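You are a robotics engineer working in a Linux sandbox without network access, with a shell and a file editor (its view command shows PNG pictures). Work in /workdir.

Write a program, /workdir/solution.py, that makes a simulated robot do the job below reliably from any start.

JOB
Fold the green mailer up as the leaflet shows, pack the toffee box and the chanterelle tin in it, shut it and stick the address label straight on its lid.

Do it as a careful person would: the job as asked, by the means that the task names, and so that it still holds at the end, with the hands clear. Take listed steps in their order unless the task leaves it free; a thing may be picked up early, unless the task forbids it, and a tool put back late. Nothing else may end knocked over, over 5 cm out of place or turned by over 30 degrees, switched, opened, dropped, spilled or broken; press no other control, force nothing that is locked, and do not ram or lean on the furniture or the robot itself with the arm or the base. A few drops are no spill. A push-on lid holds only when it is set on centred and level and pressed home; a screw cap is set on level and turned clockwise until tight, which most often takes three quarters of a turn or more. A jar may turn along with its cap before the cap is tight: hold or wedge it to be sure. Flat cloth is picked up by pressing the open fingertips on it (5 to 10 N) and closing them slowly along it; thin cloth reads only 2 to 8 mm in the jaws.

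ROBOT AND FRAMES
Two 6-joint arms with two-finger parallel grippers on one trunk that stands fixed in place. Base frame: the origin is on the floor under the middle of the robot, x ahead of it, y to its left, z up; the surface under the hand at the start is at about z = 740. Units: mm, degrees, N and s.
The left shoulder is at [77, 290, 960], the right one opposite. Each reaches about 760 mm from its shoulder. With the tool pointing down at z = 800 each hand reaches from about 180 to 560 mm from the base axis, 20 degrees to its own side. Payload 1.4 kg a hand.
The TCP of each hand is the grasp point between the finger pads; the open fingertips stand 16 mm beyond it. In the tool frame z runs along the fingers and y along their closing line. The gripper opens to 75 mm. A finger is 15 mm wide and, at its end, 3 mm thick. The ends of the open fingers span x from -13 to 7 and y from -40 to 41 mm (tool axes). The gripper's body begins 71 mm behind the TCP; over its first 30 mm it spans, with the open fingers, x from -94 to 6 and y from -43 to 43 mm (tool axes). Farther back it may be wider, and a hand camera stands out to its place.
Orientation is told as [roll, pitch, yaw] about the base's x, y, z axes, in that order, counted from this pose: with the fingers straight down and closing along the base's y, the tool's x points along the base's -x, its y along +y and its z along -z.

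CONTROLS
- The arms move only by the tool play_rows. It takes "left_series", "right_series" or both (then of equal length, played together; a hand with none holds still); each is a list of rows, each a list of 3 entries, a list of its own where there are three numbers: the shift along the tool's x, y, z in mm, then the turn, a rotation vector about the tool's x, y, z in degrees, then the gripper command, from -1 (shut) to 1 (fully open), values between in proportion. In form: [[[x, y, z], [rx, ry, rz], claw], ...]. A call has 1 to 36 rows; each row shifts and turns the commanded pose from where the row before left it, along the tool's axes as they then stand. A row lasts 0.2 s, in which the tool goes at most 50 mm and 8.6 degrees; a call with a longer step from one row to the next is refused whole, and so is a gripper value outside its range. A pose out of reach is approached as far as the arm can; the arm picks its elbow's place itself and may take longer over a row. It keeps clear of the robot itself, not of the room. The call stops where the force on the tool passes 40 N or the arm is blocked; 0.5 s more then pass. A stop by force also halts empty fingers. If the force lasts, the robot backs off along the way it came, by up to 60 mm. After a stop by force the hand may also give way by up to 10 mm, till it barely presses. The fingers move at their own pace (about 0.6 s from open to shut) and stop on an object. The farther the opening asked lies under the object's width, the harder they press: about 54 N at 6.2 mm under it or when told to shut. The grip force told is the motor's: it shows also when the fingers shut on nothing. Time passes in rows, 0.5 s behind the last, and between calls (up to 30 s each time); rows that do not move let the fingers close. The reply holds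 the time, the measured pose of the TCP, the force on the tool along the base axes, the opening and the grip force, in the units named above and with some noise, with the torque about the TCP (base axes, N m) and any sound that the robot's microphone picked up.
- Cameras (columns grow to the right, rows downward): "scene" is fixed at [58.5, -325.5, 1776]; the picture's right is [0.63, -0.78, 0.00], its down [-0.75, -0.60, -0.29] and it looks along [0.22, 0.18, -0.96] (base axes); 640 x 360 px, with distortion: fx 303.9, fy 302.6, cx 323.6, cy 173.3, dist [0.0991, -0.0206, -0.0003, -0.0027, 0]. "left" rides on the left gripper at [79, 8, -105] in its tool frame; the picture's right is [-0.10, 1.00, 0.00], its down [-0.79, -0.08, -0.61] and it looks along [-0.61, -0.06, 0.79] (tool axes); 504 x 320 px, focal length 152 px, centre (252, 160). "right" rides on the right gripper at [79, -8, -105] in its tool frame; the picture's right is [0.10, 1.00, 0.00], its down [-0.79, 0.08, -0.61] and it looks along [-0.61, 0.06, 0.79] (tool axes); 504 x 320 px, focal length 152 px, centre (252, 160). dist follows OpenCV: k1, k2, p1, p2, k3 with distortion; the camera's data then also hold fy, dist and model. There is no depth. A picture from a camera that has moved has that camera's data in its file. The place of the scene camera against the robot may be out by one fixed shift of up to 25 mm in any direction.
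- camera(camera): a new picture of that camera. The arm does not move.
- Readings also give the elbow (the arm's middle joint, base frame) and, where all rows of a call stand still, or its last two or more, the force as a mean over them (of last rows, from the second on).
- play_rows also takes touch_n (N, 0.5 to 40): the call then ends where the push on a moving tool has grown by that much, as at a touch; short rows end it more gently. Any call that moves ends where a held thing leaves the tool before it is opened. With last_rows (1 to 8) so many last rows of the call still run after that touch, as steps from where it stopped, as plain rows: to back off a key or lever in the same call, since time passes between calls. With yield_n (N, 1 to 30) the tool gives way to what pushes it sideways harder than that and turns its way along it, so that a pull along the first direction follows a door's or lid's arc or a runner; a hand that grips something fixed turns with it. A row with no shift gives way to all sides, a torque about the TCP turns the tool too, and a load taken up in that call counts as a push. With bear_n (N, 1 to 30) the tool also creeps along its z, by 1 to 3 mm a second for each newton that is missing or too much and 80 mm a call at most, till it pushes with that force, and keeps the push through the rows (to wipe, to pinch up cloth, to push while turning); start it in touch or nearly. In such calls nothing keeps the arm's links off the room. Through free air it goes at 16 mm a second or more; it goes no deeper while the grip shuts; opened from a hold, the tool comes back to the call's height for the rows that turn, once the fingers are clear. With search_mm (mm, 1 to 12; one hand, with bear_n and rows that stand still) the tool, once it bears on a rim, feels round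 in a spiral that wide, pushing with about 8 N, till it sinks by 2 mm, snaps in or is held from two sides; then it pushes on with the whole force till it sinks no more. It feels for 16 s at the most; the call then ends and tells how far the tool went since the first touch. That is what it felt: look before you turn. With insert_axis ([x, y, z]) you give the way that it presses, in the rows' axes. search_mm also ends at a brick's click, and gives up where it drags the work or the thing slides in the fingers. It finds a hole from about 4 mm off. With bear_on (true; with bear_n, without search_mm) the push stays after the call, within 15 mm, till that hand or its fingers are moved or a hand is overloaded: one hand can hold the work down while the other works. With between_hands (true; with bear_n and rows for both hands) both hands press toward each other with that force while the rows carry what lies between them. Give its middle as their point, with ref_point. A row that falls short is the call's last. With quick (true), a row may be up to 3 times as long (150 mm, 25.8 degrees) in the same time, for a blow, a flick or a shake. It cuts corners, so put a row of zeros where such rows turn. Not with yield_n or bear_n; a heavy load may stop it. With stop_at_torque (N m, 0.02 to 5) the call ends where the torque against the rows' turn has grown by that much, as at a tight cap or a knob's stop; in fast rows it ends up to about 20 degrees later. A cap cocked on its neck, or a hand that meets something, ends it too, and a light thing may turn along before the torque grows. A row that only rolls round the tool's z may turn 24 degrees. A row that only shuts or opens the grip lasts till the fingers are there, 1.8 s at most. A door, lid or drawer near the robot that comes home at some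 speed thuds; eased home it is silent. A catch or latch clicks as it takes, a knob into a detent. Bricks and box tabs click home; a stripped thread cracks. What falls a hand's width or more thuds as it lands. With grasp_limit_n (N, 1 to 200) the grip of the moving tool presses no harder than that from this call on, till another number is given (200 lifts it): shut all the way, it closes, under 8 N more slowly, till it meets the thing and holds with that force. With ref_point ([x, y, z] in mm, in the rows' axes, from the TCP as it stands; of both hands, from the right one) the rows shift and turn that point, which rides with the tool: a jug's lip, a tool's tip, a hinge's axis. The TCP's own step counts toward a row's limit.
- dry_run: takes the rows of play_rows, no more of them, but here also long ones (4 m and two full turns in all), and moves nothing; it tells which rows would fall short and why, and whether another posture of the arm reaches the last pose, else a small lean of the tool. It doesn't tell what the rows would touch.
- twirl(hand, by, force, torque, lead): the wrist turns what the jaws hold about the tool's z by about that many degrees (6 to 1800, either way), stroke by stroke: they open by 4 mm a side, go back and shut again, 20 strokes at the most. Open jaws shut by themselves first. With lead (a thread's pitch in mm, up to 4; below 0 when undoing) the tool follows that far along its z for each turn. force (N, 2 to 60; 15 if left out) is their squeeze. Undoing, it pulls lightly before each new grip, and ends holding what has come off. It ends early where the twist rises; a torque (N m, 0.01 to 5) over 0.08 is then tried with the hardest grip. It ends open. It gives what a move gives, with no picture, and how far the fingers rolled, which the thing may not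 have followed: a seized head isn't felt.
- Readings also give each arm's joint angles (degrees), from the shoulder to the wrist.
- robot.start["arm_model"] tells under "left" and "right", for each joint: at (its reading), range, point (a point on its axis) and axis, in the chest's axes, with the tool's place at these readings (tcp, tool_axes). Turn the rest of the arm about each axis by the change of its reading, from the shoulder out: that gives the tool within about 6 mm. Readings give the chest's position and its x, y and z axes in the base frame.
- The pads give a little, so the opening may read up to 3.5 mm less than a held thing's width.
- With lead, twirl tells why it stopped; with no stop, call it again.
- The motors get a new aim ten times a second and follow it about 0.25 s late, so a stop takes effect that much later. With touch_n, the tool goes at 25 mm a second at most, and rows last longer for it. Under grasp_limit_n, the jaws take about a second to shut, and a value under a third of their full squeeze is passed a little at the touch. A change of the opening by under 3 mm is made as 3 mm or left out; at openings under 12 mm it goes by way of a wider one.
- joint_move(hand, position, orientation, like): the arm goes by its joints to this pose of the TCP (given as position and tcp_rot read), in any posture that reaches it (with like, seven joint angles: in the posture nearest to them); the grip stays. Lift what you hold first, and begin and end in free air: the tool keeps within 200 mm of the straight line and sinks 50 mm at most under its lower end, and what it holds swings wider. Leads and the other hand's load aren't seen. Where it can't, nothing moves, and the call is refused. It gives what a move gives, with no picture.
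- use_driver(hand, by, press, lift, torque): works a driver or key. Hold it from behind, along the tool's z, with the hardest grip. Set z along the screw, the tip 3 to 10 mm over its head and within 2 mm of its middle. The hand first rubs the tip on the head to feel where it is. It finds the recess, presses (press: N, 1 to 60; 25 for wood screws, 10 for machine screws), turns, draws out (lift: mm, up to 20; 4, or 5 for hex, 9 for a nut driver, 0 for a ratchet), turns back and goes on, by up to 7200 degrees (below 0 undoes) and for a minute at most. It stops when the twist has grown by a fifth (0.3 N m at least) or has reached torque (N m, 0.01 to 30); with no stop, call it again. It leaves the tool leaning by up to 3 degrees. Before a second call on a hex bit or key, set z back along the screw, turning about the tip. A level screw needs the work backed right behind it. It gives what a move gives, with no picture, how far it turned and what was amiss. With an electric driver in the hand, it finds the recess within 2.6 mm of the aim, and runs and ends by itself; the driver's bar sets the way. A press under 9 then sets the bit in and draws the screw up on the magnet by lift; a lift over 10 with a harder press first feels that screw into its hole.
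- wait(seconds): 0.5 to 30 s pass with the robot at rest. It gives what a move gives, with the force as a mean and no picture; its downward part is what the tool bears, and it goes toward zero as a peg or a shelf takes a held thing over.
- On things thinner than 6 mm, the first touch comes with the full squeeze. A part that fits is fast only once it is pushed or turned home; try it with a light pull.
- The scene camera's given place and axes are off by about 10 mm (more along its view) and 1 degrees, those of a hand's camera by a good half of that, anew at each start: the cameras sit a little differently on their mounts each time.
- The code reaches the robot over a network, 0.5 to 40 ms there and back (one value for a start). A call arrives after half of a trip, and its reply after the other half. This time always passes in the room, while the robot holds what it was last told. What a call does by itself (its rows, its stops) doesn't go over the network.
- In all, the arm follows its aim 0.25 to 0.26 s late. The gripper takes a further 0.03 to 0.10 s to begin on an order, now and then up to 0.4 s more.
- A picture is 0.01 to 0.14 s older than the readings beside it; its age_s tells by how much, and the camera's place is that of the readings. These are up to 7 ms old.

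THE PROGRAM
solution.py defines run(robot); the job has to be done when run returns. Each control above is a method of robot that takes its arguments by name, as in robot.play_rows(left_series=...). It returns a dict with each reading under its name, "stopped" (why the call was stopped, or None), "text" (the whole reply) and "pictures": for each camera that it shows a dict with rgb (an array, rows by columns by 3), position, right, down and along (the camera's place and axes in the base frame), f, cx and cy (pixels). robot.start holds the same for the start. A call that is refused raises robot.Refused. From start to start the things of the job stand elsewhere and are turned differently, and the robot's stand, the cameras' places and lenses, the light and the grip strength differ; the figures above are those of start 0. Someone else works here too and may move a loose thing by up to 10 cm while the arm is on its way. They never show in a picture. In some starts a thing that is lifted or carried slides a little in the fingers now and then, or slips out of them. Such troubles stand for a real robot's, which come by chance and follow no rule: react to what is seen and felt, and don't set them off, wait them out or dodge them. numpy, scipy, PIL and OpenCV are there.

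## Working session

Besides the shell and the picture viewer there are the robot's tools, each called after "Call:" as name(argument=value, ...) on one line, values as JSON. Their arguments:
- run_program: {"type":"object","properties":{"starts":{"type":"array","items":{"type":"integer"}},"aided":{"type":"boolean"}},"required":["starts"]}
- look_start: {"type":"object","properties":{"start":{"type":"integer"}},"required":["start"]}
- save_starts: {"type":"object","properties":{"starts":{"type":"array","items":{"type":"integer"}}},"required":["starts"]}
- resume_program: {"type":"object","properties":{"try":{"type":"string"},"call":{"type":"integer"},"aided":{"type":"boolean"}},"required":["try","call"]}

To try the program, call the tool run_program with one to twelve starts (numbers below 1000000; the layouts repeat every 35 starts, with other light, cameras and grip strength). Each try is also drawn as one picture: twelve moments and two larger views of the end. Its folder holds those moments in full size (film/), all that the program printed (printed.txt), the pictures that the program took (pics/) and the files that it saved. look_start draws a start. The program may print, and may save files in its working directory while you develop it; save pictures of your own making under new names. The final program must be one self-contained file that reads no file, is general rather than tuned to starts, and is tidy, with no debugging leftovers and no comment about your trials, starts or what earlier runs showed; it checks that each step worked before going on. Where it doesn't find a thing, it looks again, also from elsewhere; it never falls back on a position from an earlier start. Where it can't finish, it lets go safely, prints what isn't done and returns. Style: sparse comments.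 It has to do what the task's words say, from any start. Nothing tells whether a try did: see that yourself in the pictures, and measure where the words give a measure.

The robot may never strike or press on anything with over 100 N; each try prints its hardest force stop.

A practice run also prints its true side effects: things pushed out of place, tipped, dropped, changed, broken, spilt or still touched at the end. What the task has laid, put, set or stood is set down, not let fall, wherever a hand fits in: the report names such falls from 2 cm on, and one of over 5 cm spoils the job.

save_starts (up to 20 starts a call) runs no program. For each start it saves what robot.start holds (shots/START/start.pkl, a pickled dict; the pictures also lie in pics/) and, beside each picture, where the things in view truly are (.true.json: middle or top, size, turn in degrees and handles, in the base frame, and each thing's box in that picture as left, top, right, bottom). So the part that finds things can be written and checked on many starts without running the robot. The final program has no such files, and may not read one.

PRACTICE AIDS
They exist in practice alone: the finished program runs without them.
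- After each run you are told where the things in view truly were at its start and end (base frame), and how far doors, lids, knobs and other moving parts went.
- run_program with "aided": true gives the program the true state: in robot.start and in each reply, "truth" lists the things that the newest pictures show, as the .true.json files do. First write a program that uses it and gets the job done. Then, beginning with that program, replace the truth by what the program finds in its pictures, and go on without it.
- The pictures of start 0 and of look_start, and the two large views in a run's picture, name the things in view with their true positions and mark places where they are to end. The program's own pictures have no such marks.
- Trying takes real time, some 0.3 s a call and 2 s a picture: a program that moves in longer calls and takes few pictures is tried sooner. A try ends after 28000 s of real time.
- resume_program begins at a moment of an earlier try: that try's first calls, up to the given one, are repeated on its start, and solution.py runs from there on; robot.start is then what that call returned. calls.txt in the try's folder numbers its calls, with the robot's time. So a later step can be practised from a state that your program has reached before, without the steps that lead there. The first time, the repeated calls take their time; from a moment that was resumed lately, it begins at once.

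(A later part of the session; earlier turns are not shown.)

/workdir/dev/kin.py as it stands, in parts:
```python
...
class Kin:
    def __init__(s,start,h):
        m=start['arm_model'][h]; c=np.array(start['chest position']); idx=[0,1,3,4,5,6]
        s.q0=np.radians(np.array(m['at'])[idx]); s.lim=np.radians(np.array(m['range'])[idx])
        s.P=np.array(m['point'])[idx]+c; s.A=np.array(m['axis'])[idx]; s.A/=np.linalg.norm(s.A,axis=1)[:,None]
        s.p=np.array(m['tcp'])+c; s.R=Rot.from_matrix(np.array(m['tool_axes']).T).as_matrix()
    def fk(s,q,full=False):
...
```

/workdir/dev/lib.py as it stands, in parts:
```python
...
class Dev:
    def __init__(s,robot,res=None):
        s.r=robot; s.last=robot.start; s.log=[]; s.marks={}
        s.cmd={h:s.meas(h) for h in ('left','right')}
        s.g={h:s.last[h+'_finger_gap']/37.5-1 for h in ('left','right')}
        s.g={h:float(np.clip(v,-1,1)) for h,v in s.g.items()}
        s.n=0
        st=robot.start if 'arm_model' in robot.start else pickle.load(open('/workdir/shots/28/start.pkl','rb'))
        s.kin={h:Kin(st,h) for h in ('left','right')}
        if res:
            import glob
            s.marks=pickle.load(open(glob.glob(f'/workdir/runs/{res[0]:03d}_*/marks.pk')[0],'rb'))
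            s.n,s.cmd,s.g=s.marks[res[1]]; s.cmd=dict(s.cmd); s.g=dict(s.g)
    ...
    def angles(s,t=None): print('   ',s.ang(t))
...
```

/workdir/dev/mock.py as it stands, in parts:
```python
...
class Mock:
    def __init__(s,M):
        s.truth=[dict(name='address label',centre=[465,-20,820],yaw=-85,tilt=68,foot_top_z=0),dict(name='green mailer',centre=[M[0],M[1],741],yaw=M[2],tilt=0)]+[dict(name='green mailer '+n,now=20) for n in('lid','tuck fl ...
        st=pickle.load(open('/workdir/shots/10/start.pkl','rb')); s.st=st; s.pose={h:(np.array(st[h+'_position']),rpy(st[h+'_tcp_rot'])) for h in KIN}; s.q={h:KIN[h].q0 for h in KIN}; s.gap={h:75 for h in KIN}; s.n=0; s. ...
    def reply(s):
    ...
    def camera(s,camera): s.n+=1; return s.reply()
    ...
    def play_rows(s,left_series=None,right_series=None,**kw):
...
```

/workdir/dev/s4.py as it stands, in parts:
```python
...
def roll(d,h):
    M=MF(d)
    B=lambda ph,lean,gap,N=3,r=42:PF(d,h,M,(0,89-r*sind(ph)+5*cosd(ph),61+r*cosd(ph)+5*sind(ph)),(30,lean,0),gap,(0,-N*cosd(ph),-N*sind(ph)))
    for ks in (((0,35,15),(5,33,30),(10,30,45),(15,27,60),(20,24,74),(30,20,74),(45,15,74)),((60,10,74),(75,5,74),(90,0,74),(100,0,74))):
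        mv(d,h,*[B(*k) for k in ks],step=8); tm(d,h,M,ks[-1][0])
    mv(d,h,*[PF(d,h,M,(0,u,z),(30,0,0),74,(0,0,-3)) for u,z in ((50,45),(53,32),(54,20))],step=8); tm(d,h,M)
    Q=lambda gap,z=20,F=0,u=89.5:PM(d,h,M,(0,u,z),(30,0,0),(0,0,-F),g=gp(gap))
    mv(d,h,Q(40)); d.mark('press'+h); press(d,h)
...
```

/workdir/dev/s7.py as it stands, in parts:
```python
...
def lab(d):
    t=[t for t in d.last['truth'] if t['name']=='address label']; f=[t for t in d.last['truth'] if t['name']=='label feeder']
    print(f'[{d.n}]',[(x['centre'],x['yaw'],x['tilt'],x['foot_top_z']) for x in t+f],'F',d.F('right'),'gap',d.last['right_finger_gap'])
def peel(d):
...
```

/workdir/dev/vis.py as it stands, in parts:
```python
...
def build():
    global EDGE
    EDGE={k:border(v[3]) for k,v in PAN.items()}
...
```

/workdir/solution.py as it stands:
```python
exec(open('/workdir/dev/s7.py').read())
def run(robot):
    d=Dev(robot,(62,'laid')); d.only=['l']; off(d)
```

View /tmp/a.png

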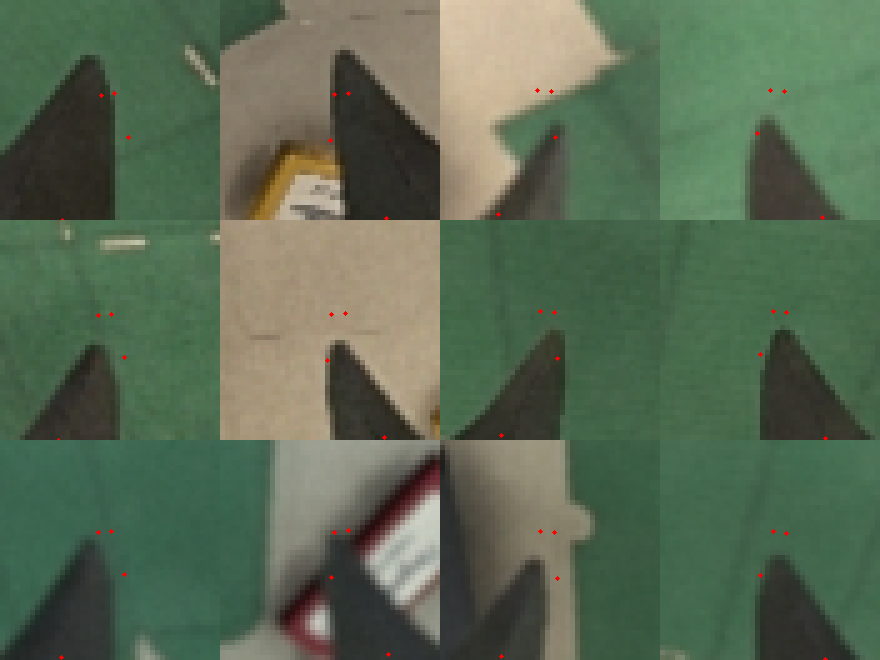

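```bash
cd /workdir
mkdir -p src; cat > src/a_base.py <<'E'
"""Fold the green mailer, pack it, shut it and stick the address label on its lid."""
from collections import namedtuple

import cv2
import numpy as np
from scipy.ndimage import map_coordinates
from scipy.spatial import cKDTree
from scipy.spatial.transform import Rotation

TABLE = 740.0
X, Y, Z = np.eye(3)
POINTING_DOWN = np.diag([-1.0, 1.0, -1.0])
TIP = np.array([1.5, 0.0, 16.0])
OPEN = 75.0
JOINT_STIFFNESS = np.array([400, 360, 300, 14, 14, 11.0])  # N m / rad
PLATFORM_FRONT, PLATFORM_BOTTOM, PLATFORM_TOP = 162, 785, 850


class GiveUp(Exception):
    pass


# ---------------------------------------------------------------- geometry

def vec(*values):
    return np.array(values, float)


def sin(deg):
    return np.sin(np.radians(deg))


def cos(deg):
    return np.cos(np.radians(deg))


def wrap(deg):
    return (deg + 180) % 360 - 180


def norm(v):
    return np.linalg.norm(v, axis=-1)


def turn(axis, deg=None):
    """Rotation about an axis; without an angle the axis is a rotation vector in degrees."""
    length = norm(axis)
    if length < 1e-9:
        return np.eye(3)
    x, y, z = np.asarray(axis) / length
    cross = np.array([[0, -z, y], [z, 0, -x], [-y, x, 0]])
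    deg = length if deg is None else deg
    return np.eye(3) + sin(deg) * cross + (1 - cos(deg)) * cross @ cross


def rotvec(R):
    return Rotation.from_matrix(R).as_rotvec(degrees=True)


def grid(*axes):
    return np.stack(np.meshgrid(*axes, indexing="ij"), -1).reshape(-1, len(axes))


def block(xs, ys, zs):
    return grid(xs, ys, zs).astype(float)


Pose = namedtuple("Pose", "p R gap force")


def pose(at, pitch=0, lean=0, yaw=0, gap=0, force=(0, 0, 0), finger=0):
    """A fingertip pose, told for the left hand; the right hand takes its mirror image.

    The tip leads away from the robot by pitch and toward the other hand by lean; yaw swings
    the camera outward. With finger = -1 or 1 the place is that of one finger, not the middle.
    """
    axis = vec(np.tan(np.radians(pitch)), -np.tan(np.radians(lean)), -1)
    tilt = turn(np.cross(-Z, axis), np.degrees(np.arccos(1 / norm(axis))))
    R = tilt @ turn(Z, -yaw) @ POINTING_DOWN
    return Pose(vec(*at) - finger * gap / 2 * R[:, 1], R, gap, vec(*force))


def shifted(p, by, **changes):
    return p._replace(p=p.p + by, **changes)


class Frame:
    def __init__(self, origin, R):
        self.origin, self.R = origin, R

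    @classmethod
    def on_table(cls, x, y, heading, height=0):
        return cls(vec(x, y, TABLE + height), turn(Z, heading))

    @property
    def heading(self):
        return np.degrees(np.arctan2(self.R[1, 0], self.R[0, 0]))

    @property
    def place(self):
        return vec(*self.origin[:2], self.heading)

    def world(self, points):
        return np.asarray(points, float) @ self.R.T + self.origin

    def local(self, points):
        return (np.asarray(points, float) - self.origin) @ self.R

    def sub(self, at=(0, 0, 0), axis=Z, deg=0):
        return Frame(self.world(at), self.R @ turn(axis, deg))

    def put(self, poses, side=1):
        m = vec(1, side, 1)
        return [Pose(self.world(p.p * m), self.R @ (p.R * np.outer(m, m)), p.gap, self.R @ (p.force * m))
                for p in poses]


BASE = Frame.on_table(0, 0, 0)


def gripper_parts(gap):
    """Corners of the gripper's convex parts, in the tool's axes from the fingertip."""
    outline = [(-3.5, 16, 2.5), (-13, 4, 5), (-30, -15, 10), (-52, -41, 19), (-91, -53, 27)]
    parts = [np.vstack([block([x, 7], [s * gap / 2, s * min(gap / 2 + thick, 62)], [z]) for x, z, thick in pair])
             for s in (1, -1) for pair in (outline[:4], outline[3:])]
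    parts += [block([-94, 8], [-48, 48], [-62, -90]), block([-73, -13], [-30, 30], [-90, -200]),
              block([0, 80], [-8, 8], [-110, -124]), block([72, 100], [-22, 22], [-100, -128])]
    return [part - TIP for part in parts]


def gripper_points(poses):
    clouds = []
    for p in poses:
        corners = np.vstack([np.vstack([part, (part + np.roll(part, 1, 0)) / 2, (part + np.roll(part, 4, 0)) / 2])
                             for part in gripper_parts(p.gap)])
        clouds.append(corners @ p.R.T + p.p)
    return np.vstack(clouds)


# -------------------------------------------------------------------- arms

class Arm:
    """Kinematics of one arm, with the joint and camera offsets found by calibration."""

    def __init__(self, start, name):
        self.name, self.side = name, 1 if name == "left" else -1
        model, chest = start["arm_model"][name], np.array(start["chest position"])
        used = [0, 1, 3, 4, 5, 6]
        points, axes = np.array(model["point"])[used] + chest, np.array(model["axis"])[used]
        tcp, R = np.array(model["tcp"]) + chest, np.array(model["tool_axes"]).T
        wrist = points[5] + axes[5] * ((points[4] - points[5]) @ axes[5])
        self.base = points[0] * (1, 1, 0)
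        self.shoulder = vec(norm((points[1] - self.base)[:2]), 0, points[1][2])
        self.links = norm(np.diff([points[1], points[2], points[3], wrist], axis=0))
        self.hand = (tcp - wrist) @ R + TIP
        self.limits = np.tile([-360.0, 360.0], (6, 1))
        now = self.inverse(tcp + R @ TIP, R)[0]
        sense = np.sign((self.forward(now)[3] * axes).sum(1))[:, None]
        span = np.array(model["range"])[used] - np.array(model["at"])[used, None]
        self.limits = np.sort(now[:, None] + sense * span)
        self.offsets, self.mount, self.stand = np.zeros(6), np.zeros(6), Frame(np.zeros(3), np.eye(3))
        self.command, self.goal, self.joints, self.gap = None, None, now, OPEN

    def forward(self, q):
        """Fingertip, tool axes, joint places and joint axes at these angles."""
        swing = turn(Z, q[0])
        places = [self.base, self.base + swing @ self.shoulder]
        for length, slope in zip(self.links, np.cumsum(q[1:4])):
            places.append(places[-1] + swing @ vec(sin(slope), 0, cos(slope)) * length)
        wrist = swing @ turn(Y, slope)
        R = wrist @ turn(X, q[4]) @ turn(Z, q[5])
        axes = [Z] + [swing[:, 1]] * 3 + [wrist[:, 0], R[:, 2]]
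        return places[-1] + R @ self.hand, R, np.array(places + places[-1:]), np.array(axes)

    def inverse(self, p, R):
        """Joint angles and their least distance from a limit; takes stacks of poses too."""
        w = p - R @ self.hand - self.base
        swing = np.arctan2(w[..., 1], w[..., 0])
        c, s = np.cos(swing)[..., None], np.sin(swing)[..., None]
        ahead, across = c * R[..., 0, :] + s * R[..., 1, :], c * R[..., 1, :] - s * R[..., 0, :]
        slope = np.arctan2(ahead[..., 2], R[..., 2, 2]) % (2 * np.pi)
        a, b, last = self.links
        r = norm(w[..., :2]) - self.shoulder[0] - last * np.sin(slope)
        z = w[..., 2] - self.shoulder[2] - last * np.cos(slope)
        bend = np.arccos(np.clip((r * r + z * z - a * a - b * b) / (2 * a * b), -1, 1))
        upper = np.arctan2(r, z) - np.arctan2(b * np.sin(bend), a + b * np.cos(bend))
        q = np.degrees(np.stack([swing, upper, bend, slope - upper - bend, -np.arcsin(across[..., 2].clip(-1, 1)),
                                 np.arctan2(across[..., 0], across[..., 1])], -1))
        margin = np.minimum(q - self.limits[:, 0], self.limits[:, 1] - q).min(-1)
        return q, np.minimum(margin, (a + b - np.hypot(r, z)) / 2)

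    def solve(self, p, R):
        """Motor angles that truly bring the fingertip to this pose, and their margin."""
        q, margin = self.inverse(self.stand.local(p), self.stand.R.T @ R)
        q = q - self.offsets
        return q, np.minimum(margin, np.minimum(q - self.limits[:, 0], self.limits[:, 1] - q).min(-1))

    def margin(self, poses):
        return self.solve(np.array([p.p for p in poses]), np.array([p.R for p in poses]))[1].min()

    def aim(self, goal):
        """Motor angles for a pose, wound up so that the soft joints push with its force."""
        q = self.solve(goal.p, goal.R)[0]
        tip, _, places, axes = self.forward(q)
        return q + np.degrees(np.cross(axes, (tip - places) / 1000) @ goal.force / JOINT_STIFFNESS)

    def true_pose(self, q):
        tip, R = self.forward(q + self.offsets)[:2]
        return Pose(self.stand.world(tip), self.stand.R @ R, self.gap, np.zeros(3))

    @property
    def now(self):
        return self.true_pose(self.joints)

    def read(self, reply):
        R = Rotation.from_euler("xyz", reply[self.name + "_tcp_rot"], degrees=True).as_matrix() @ POINTING_DOWN
        self.reading = np.array(reply[self.name + "_position"]) + R @ TIP, R
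        self.joints = self.inverse(*self.reading)[0]
        self.gap = reply[self.name + "_finger_gap"]

    def eased(self, poses):
        """The poses, tilted as little as brings them well within reach."""
        out = np.mean([p.p for p in poses], 0) - self.base
        tries = [[p._replace(R=turn(np.cross(out, Z), deg) @ p.R) for p in poses]
                 for deg in sorted(range(-30, 55, 5), key=abs)]
        return max(tries, key=lambda t: min(self.margin(t), 10))

    def hull(self):
        """Convex parts of the gripper and the arm where they are now."""
        p = self.now
        joints = self.stand.world(self.forward(self.joints + self.offsets)[2][1:5])
        cube = block([-42, 42], [-42, 42], [-42, 42])
        return ([part @ p.R.T + p.p for part in gripper_parts(self.gap)]
                + [np.vstack([a + cube, b + cube]) for a, b in zip(joints, joints[1:])])


class Hands:
    """Plays fingertip poses on both arms and keeps track of what they were last told."""

    def __init__(self, robot):
        self.robot = robot
        self.left, self.right = self.arms = [Arm(robot.start, name) for name in ("left", "right")]
        self.heard = ""
        self.update(robot.start)
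        for arm in self.arms:
            arm.command, arm.goal = arm.reading, arm.now

    def update(self, reply):
        for arm in self.arms:
            arm.read(reply)
        self.heard += "".join(line for line in reply.get("text", "").splitlines() if line.startswith("heard"))
        return reply

    def other(self, arm):
        return self.right if arm is self.left else self.left

    def wait(self, seconds):
        self.update(self.robot.wait(seconds=seconds))

    def go(self, arm, poses, step=15, **options):
        return self.play({arm: self.straight(arm, poses, step)}, **options)

    def go_both(self, paths, step=15):
        return self.play({arm: self.straight(arm, poses, step) for arm, poses in paths.items()})

    def travel(self, paths):
        """Moves through free air, joint by joint, so that the way is always within reach."""
        return self.play({arm: self.by_joints(arm, poses) for arm, poses in paths.items()})

    def grip(self, arm, gap, **options):
        return self.go(arm, [arm.goal._replace(gap=gap)], **options)

    def settle(self, arm, goal):
        """Goes to a pose in free air and takes up what the joints' friction leaves over."""
        self.go(arm, [goal], 8)
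        self.go(arm, [shifted(goal, np.clip(goal.p - arm.now.p, -6, 6))], 8)

    @staticmethod
    def between(start, end, step):
        spin = rotvec(start[1].T @ end[1])
        n = int(max(norm(end[0] - start[0]) / step, norm(spin) / 6.5)) + 1
        return [(start[0] + (end[0] - start[0]) * t, start[1] @ turn(spin * t)) for t in np.arange(1, n + 1) / n]

    def straight(self, arm, poses, step):
        path, last = [], arm.command
        for arm.goal in poses:
            end = arm.forward(arm.aim(arm.goal))[:2]
            path += [(*p, arm.goal.gap) for p in self.between(last, end, step)]
            last = end
        return path

    def by_joints(self, arm, poses):
        path, last = [], arm.command
        for arm.goal in poses:
            q0, q1 = arm.inverse(*last)[0], arm.aim(arm.goal)
            n = int(np.abs((q1 - q0) * (1.5, 1.5, 1.5, 1, 1, 1)).max() / 5) + 1
            for q in np.linspace(q0, q1, n + 1)[1:]:
                path += [(*p, arm.goal.gap) for p in self.between(last, arm.forward(q)[:2], 36)]
                last = path[-1][:2]
        return path

    @staticmethod
    def rows(arm, path):
        rows, (p0, R0) = [], arm.command
        for p, R, gap in path:
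            shift = ((p - R @ TIP) - (p0 - R0 @ TIP)) @ R0
            rows.append([shift.tolist(), rotvec(R0.T @ R).tolist(), float(np.clip(gap / OPEN * 2 - 1, -1, 1))])
            p0, R0 = p, R
        return rows

    def play(self, paths, **options):
        """Plays the paths together; False if a hand was stopped for good or fell short."""
        for _ in range(4):
            n = max(map(len, paths.values()))
            paths = {arm: path + path[-1:] * (n - len(path)) for arm, path in paths.items()}
            for first in range(0, n, 36):
                part = {arm: path[first:first + 36] for arm, path in paths.items()}
                series = {arm.name + "_series": self.rows(arm, path) for arm, path in part.items()}
                reply = self.update(self.robot.play_rows(**series, **options))
                for arm, path in part.items():
                    arm.command = path[-1][:2]
                short = "short by" in reply["text"]
                if reply["stopped"] or short:
                    break
            else:
                return True
            # After a stop the robot counts further rows from where the hands are.
            for arm in self.arms if reply["stopped"] else part:
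                arm.command = arm.reading
            if short or "left the tool" not in reply["stopped"]:
                return False
            done = first + np.argmin(sum(norm([p[0] - arm.reading[0] for p in path]) for arm, path in part.items()))
            paths = {arm: self.between_rows(arm, path[done:]) for arm, path in paths.items()}
            for arm in set(self.arms) - set(paths):
                paths[arm] = self.straight(arm, [arm.goal], 15)
        return False

    def between_rows(self, arm, path):
        return [(*p, path[0][2]) for p in self.between(arm.command, path[0], 15)] + path[1:]


E
cat > src/b_vision.py <<'E'
# -------------------------------------------------------------- the mailer
# Its frame: origin under the middle of the floor, x toward the lid, y to the left.

HALF_DEPTH, HALF_WIDTH, WALL = 56.5, 93, 61
LID_DEPTH, LID_HALF_WIDTH, LID_HEIGHT = 110.5, 82.5, 64
TUCK_HINGE, TUCK = 228, 52


def mailer_panels():
    """name: (parent, point on the hinge, hinge axis, outline in the flat blank)"""
    def both(half):
        return half + [(x, -y) for x, y in half[::-1]]

    panels = {
        "floor": (None, None, None, both([(-56.5, 93), (56.5, 93)])),
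        "front": ("floor", (-56.5, 0), Y, both([(-117.5, 90), (-56.5, 90)])),
        "back": ("floor", (56.5, 0), -Y, both([(56.5, 90), (117.5, 90)])),
        "lid": ("back", (117.5, 0), -Y, both([(117.5, 82.5), (228, 82.5)])),
        "tuck": ("lid", (228, 0), -Y, both([(228, 78), (262, 78), (271, 75.5), (277.5, 69), (280, 60)])),
    }
    ear = [(59, 90), (59, 140.5), (99.5, 140.5), (114.5, 115.5), (114.5, 90)]
    wing = [(119.5, 82.5), (122.5, 96), (129.5, 108), (144, 122.5), (163, 133), (201.5, 133), (218.5, 82.5)]
    for hand, s in (("left ", 1), ("right ", -1)):
        for name, parent, hinge, outline in (
                ("front ear", "front", 90, [(-x, y) for x, y in ear]),
                ("back ear", "back", 90, ear),
                ("wing", "lid", 82.5, wing),
                ("outer", "floor", 93, [(-57, 93), (57, 93), (57, 154), (-57, 154)]),
                ("ridge", hand + "outer", 154, [(-53.5, 154), (53.5, 154), (53.5, 161), (-53.5, 161)]),
                ("inner", hand + "ridge", 161, [(-53.5, 161), (53.5, 161), (51.5, 220.5), (-51.5, 220.5)])):
            panels[hand + name] = (parent, (0, s * hinge), s * X, [(x, s * y) for x, y in outline])
    return panels


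PANELS = mailer_panels()


def lifted(points, z):
    return np.c_[points, np.broadcast_to(z, len(points))].astype(float)


def border(outline, spacing=6):
    """Points along an outline, and its direction at each."""
    corners = np.array(outline, float)
    points, directions = [], []
    for a, b in zip(corners, np.roll(corners, -1, 0)):
        n = max(1, int(norm(b - a) / spacing))
        points.append(a + (b - a) * ((np.arange(n) + 0.5) / n)[:, None])
        directions.append(np.tile((b - a) / norm(b - a), (n, 1)))
    return np.vstack(points), np.vstack(directions)


def interior(outline, spacing=24):
    corners = np.array(outline, np.float32)
    points = grid(*[np.linspace(a + 3, b - 3, int((b - a) / spacing) + 1) for a, b in zip(corners.min(0), corners.max(0))])
    return points[[cv2.pointPolygonTest(corners, tuple(map(float, p)), False) > 0 for p in points]]


BORDERS = {name: border(panel[3]) for name, panel in PANELS.items()}
INTERIORS = {name: interior(panel[3]) for name, panel in PANELS.items()}
SLABS = {name: np.vstack([lifted(panel[3], z) for z in (-1.5, 1.5)]) for name, panel in PANELS.items()}


def panel_frames(frame, folds):
    frames = {"floor": frame.sub((0, 0, 1.5))}
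    for name, (parent, hinge, axis, _) in list(PANELS.items())[1:]:
        frames[name] = frames[parent]
        if folds.get(name):
            R, point = turn(axis, folds[name]), vec(*hinge, 0)
            frames[name] = Frame(frames[parent].world(point - R @ point), frames[parent].R @ R)
    return frames


def card_points(frame, folds, rim=True):
    return np.vstack([f.world(lifted(BORDERS[name][0][::2] if rim else INTERIORS[name], 0))
                      for name, f in panel_frames(frame, folds).items()])


# ------------------------------------------------------------------ vision

class View:
    """A picture from a hand's camera."""

    def __init__(self, hands, arm, picture):
        tip, R = arm.reading
        axes = Rotation.from_matrix(np.array([picture[k] for k in ("right", "down", "along")]).T).as_matrix()
        self.arm, self.joints = arm, arm.joints
        self.seat = Frame((np.array(picture["position"]) - tip) @ R, R.T @ axes)
        self.focal, self.centre = picture["f"], vec(picture["cx"], picture["cy"]) - 0.5
        self.rgb = cv2.GaussianBlur(picture["rgb"].astype(np.float32), (0, 0), 0.7)
        self.red = self.rgb[..., 0]
        self.size = vec(*self.red.shape[::-1])
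        self.locate()
        self.hidden = cv2.dilate(self.paint(arm.hull()[:6] + hands.other(arm).hull()), np.ones((5, 5), np.uint8)) > 0
        # Colours are told against the table's, which takes out the light and the camera's cast.
        seen = self.rgb[~self.hidden & (self.paint([block([200, 620], [-450, 450], [TABLE])]) > 0)]
        seen = seen if len(seen) > 500 else self.rgb.reshape(-1, 3)
        self.table = np.median(seen[seen[:, 0] >= np.percentile(seen[:, 0], 70)], axis=0)
        self.log = np.log((self.rgb + 6) / (self.table + 6))
        self.green = self.log[..., 1] - self.log[..., 0]
        self.card = np.where(self.green > 0.33, 1.0, np.where(self.red > 0.35 * self.table[0], -1.0, 0.0))
        self.card[self.hidden & (self.card < 0)] = 0

    def locate(self):
        hand = self.arm.true_pose(self.joints)
        self.in_hand = Frame(self.seat.origin + self.arm.mount[:3], turn(self.arm.mount[3:]) @ self.seat.R)
        self.camera = Frame(hand.p + hand.R @ self.in_hand.origin, hand.R @ self.in_hand.R)

    def pixels(self, points, camera=None):
        q = (camera or self.camera).local(points)
        return q[..., :2] / np.maximum(q[..., 2:], 10) * self.focal + self.centre

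    def on_plane(self, pixels, height):
        rays = lifted((pixels - self.centre) / self.focal, 1) @ self.camera.R.T
        return self.camera.origin + rays * (TABLE + height - self.camera.origin[2]) / np.minimum(rays[:, 2:], -0.05)

    @staticmethod
    def sample(image, pixels, order=1):
        return map_coordinates(image, [pixels[..., 1], pixels[..., 0]], order=order, cval=0)

    def paint(self, parts, scale=1):
        """Mask of convex parts, each given by its corners."""
        mask = np.zeros((self.size[::-1] * scale).astype(int), np.uint8)
        for part in parts:
            if self.camera.local(part)[:, 2].max() > 20:
                corners = np.clip((self.pixels(part) + 0.5) * scale - 0.5, -9000, 9000) * 16
                cv2.fillConvexPoly(mask, cv2.convexHull(corners.astype(np.int32)), 1, shift=4)
        return mask

    def from_above(self, image, points):
        q = self.pixels(points).astype(np.float32)
        q[self.sample(self.hidden, q, 0) > 0] = -9
        return cv2.remap(image, q[..., 0], q[..., 1], cv2.INTER_LINEAR, borderValue=(np.nan,) * 3)

    def overlap(self, frame, folds):
        mask = self.paint([f.world(SLABS[name]) for name, f in panel_frames(frame, folds).items()])
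        return self.card[mask > 0].sum()

    def silhouette(self, frames):
        """Points of the card's rim that stand against the background, with their normals in the picture."""
        mask = self.paint([f.world(SLABS[name]) for name, f in frames.items()], 2)
        points, normals = {}, [np.zeros((0, 2))]
        for name, (along, direction) in BORDERS.items():
            under, over, onward = (self.pixels(frames[name].world(lifted(p, z)))
                                   for p, z in ((along, -1.5), (along, 1.5), (along + direction, 1.5)))
            n = (onward - over)[:, ::-1] * (1, -1) / (norm(onward - over)[:, None] + 1e-9)
            n *= np.sign(((over - over.mean(0)) * n).sum(1))[:, None]
            upper = ((over - under) * n).sum(1) > 0
            q = np.where(upper[:, None], over, under)
            good = (q > 3).all(1) & (q < self.size - 4).all(1) & (self.sample(self.hidden, q, 0) == 0)
            for distance in (-2.5, 1.2, 2.5, 4):
                good &= (self.sample(mask, (q + n * distance + 0.25) * 2) > 0) == (distance < 0)
            if good.any():
                points[name] = lifted(along, np.where(upper, 1.5, -1.5))[good]
                normals.append(n[good])
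        return points, np.vstack(normals)

    def edges(self, q, normals, reach, label=False):
        """How far along its normal the edge lies from each point, and whether one is there."""
        t = np.arange(-reach - 3, reach + 3.01, 0.5)
        line = q[:, None] + normals[:, None] * t[None, :, None]
        red = self.sample(self.red, line) / self.table[0]
        if label:
            inside, red = red[:, 2:-10] > 0.55, -red
        else:
            green = self.sample(self.green, line)
            inside = (green[:, 1:-11] > 0.33) & (green[:, 11:-1] < 0.3) & (red[:, 11:-1] > 0.42)
        rise, t = (red[:, 8:-4] - red[:, 4:-8]) * inside, t[6:-6]
        best = (np.minimum(rise, 0.33) * np.exp(-0.5 * (t / reach) ** 2) + rise * 0.02).argmax(1)
        weight = np.maximum(red[:, 7:-5] - red[:, 5:-7], 0) ** 2 * (np.abs(t - t[best][:, None]) <= 2)
        return (weight * t).sum(1) / (weight.sum(1) + 1e-9), rise[np.arange(len(q)), best] > 0.11


def fit_edges(match, start, spread, reaches):
    """Robust fit of a model to edges. match(x, reach) gives a projection function and the edges it met."""
    x, spread = np.array(start, float), np.array(spread, float)
    for reach in reaches:
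        project, distance, found = match(x, reach)
        if found.sum() < 8:
            return x, 0, 0
        here = project(x)
        J = np.array([(project(x + step) - here) / 0.05 for step in np.eye(len(x)) * 0.05]).T
        change = np.zeros(len(x))
        for i in range(8):
            error = distance - J @ change
            weight = found / (1 + (error / max(0.6, reach * 0.7 ** (i + 1))) ** 2)
            change = np.linalg.solve(J.T @ (J * weight[:, None]) + np.diag(4 / spread ** 2),
                                     J.T @ (weight * distance) - 4 * (x - start) / spread ** 2)
        x += change
    close = (found > 0) & (np.abs(error) < 1.5)
    return x, close.sum(), close.mean()


def card_matcher(views, state):
    """For fit_edges; state(x) gives the frames of the mailer's panels."""
    def match(x, reach):
        frames = state(x)
        rims = [(view, *view.silhouette(frames)) for view in views]
        rims = [rim for rim in rims if rim[1]]

        def pixels(x):
            frames = state(x)
            return [view.pixels(np.vstack([frames[name].world(p) for name, p in points.items()]))
                    for view, points, _ in rims]

        def project(x):
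            return np.concatenate([(q * rim[2]).sum(1) for q, rim in zip(pixels(x), rims)])

        met = [view.edges(q, normals, reach) for q, (view, _, normals) in zip(pixels(x), rims)]
        distance, found = np.hstack(met) if met else np.zeros((2, 0))
        return project, distance + 0.3, found
    return match


def search_card(views, folds, xs, ys, headings):
    """The place, out of those given, where most of the card falls on green."""
    places, best = lifted(grid(xs, ys), 0), (-np.inf, None)
    for heading in headings:
        points = card_points(Frame.on_table(0, 0, heading), folds, rim=False) + places[:, None]
        score = sum(view.sample(view.card, view.pixels(points), 0).mean(1) for view in views)
        best = max(best, (score.max(), (*places[score.argmax(), :2], heading)))
    return np.array(best[1], float)


def find_card(views, folds, near=None):
    if near is None:
        near = search_card(views, folds, np.arange(240, 700, 20), np.arange(-300, 400, 20), range(-180, 180, 10))
    else:
        wide = np.arange(-120, 121, 12)
        near = search_card(views, folds, near[0] + wide, near[1] + wide, near[2] + np.arange(-40, 41, 8))
    fine = np.arange(-20, 21, 4)
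    return search_card(views, folds, near[0] + fine, near[1] + fine, near[2] + np.arange(-8, 9, 2))


def fingertips(views):
    """Pixels of both open fingertips: what stays dark in all of one hand's pictures."""
    light = np.max([view.rgb.max(2) / view.table.max() for view in views], axis=0)
    tips = []
    for x, y in np.round(views[0].pixels(FINGER_CORNERS, views[0].in_hand)).astype(int):
        patch = cv2.resize(light[y - 22:y + 26, x - 20:x + 20], None, fx=4, fy=4, interpolation=cv2.INTER_CUBIC)
        dark = patch < (np.percentile(patch, 5) + np.percentile(patch, 70)) / 2
        labels = cv2.connectedComponents(dark.astype(np.uint8))[1]
        rows, columns = np.nonzero(labels == np.bincount(labels[dark]).argmax())
        apex = vec(columns[rows < rows.min() + 4].mean(), rows.min())
        tips.append((apex + 0.5) / 4 - 0.5 + (x - 20, y - 22))
    return np.array(tips)


FINGER_CORNERS = np.array([[3.0, -38.7, 0], [3.0, 38.7, 0]])


def calibrate(arms, views, place):
    """Fits joint offsets, camera mounts and the robot's stance to pictures of the flat blank."""
    own = [[view for view in views if view.arm is arm] for arm in arms]
    tips = np.concatenate([fingertips(group).ravel() for group in own])

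    def state(x):
        for arm, errors in zip(arms, x[6:].reshape(2, 12)):
            arm.offsets, arm.mount = errors[:6], errors[6:]
            arm.stand = Frame(vec(0, 0, TABLE + x[3]) - turn(vec(*x[4:6], 0)) @ (Z * TABLE), turn(vec(*x[4:6], 0)))
        for view in views:
            view.locate()
        return panel_frames(Frame.on_table(*x[:3]), {})

    def tip_pixels():
        return np.concatenate([g[0].pixels(FINGER_CORNERS, g[0].in_hand).ravel() for g in own])

    def match(x, reach):
        project, distance, found = card_matcher(views, state)(x, reach)
        return (lambda x: np.r_[project(x), tip_pixels()],
                np.r_[distance, tips - tip_pixels()], np.r_[found, np.full(len(tips), 30)])

    start = np.r_[place, 4, 0, -1, np.zeros(24)]
    spread = [30, 30, 8, 4, 0.4, 0.7] + [1.5, 1, 1, 3, 2, 3, 5, 5, 5, 0.5, 0.5, 0.5] * 2
    x, _, share = fit_edges(match, start, spread, (28, 22, 16, 12, 8, 5, 3, 2, 2))
    state(x)
    return x[:3], share


E
cat > dev/build.py <<'E'
import glob
s=''.join(open(f).read() for f in sorted(glob.glob('/workdir/src/*.py')))
open('/workdir/main.py','w').write(s.rstrip()+'\n')
E
python3 dev/build.py; cat > /tmp/t1.py <<'E'
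exec(open('/workdir/main.py').read())
import pickle,time
np.set_printoptions(precision=2,suppress=True,linewidth=170)
class Rb: pass
D=[]
for st in range(38):
    r=Rb(); r.start=pickle.load(open(f'/workdir/shots/{st}/start.pkl','rb')); H=Hands(r)
    for a in H.arms:
        if st==10: print(a.base,a.shoulder,a.links,a.hand,a.limits.T,a.joints,r.start[a.name+'_joint angles'],a.forward(a.joints)[0]-a.reading[0])
        v=View(H,a,r.start['pictures'][a.name]); D.append((fingertips([v])-v.pixels(FINGER_CORNERS,v.in_hand)).ravel())
        if st==10 and a.side==1: print(v.pixels(FINGER_CORNERS,v.in_hand),v.pixels(FINGER_CORNERS+X,v.in_hand),v.pixels(FINGER_CORNERS+Z,v.in_hand))
D=np.array(D); print(np.median(D,0),np.median(abs(D-np.median(D,0)),0)*1.5, np.median(D[:,2]-D[:,0]))
E
python3 /tmp/t1.py
```

```text
[ 60.1 300.    0. ] [ 20.01   0.   960.  ] [264.   252.22  74.01] [ 45.53   0.04 182.34] [[-173.    -87.99  -11.78  -74.23  -88.   -118.  ]
 [ 148.    118.01  161.22  101.77   88.    118.  ]] [-40.11   8.99  74.89  96.04  -0.06 -40.01] [40.1, 9.1, 0.0, 88.6, 82.3, 90.1, 40.0] [ 0. -0. -0.]
[[210.03 147.2 ]
 [292.95 140.17]] [[209.75 146.31]
 [293.02 139.22]] [[210.26 146.62]
 [292.71 139.62]]
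[  60.1 -300.     0. ] [ 20.02   0.   960.  ] [263.97 252.28  73.96] [ 45.48  -0.07 182.32] [[-147.99  -88.01  -11.75  -74.25  -88.   -117.99]
 [ 173.01  117.99  161.25  101.75   88.    118.01]] [33.88 20.84 71.53 87.41 -0.33 33.78] [33.9, 20.8, 0.0, 85.3, 73.6, 89.7, 33.8] [0. 0. 0.]
[-1.62 -1.64  1.18 -1.5 ] [5.71 5.5  5.49 5.02] 2.430006825396333
```

```bash
cd /workdir; ls; ls src dev
```

```text
dev
main.py
pics
runs
shots
solution.py
src
start0
dev:
build.py
geo.py
kin.py
lib.py
mock.py
s2.py
s3.py
s4.py
s5.py
s6.py
s7.py
st.py
view.py
vis.py

src:
a_base.py
b_vision.py
```

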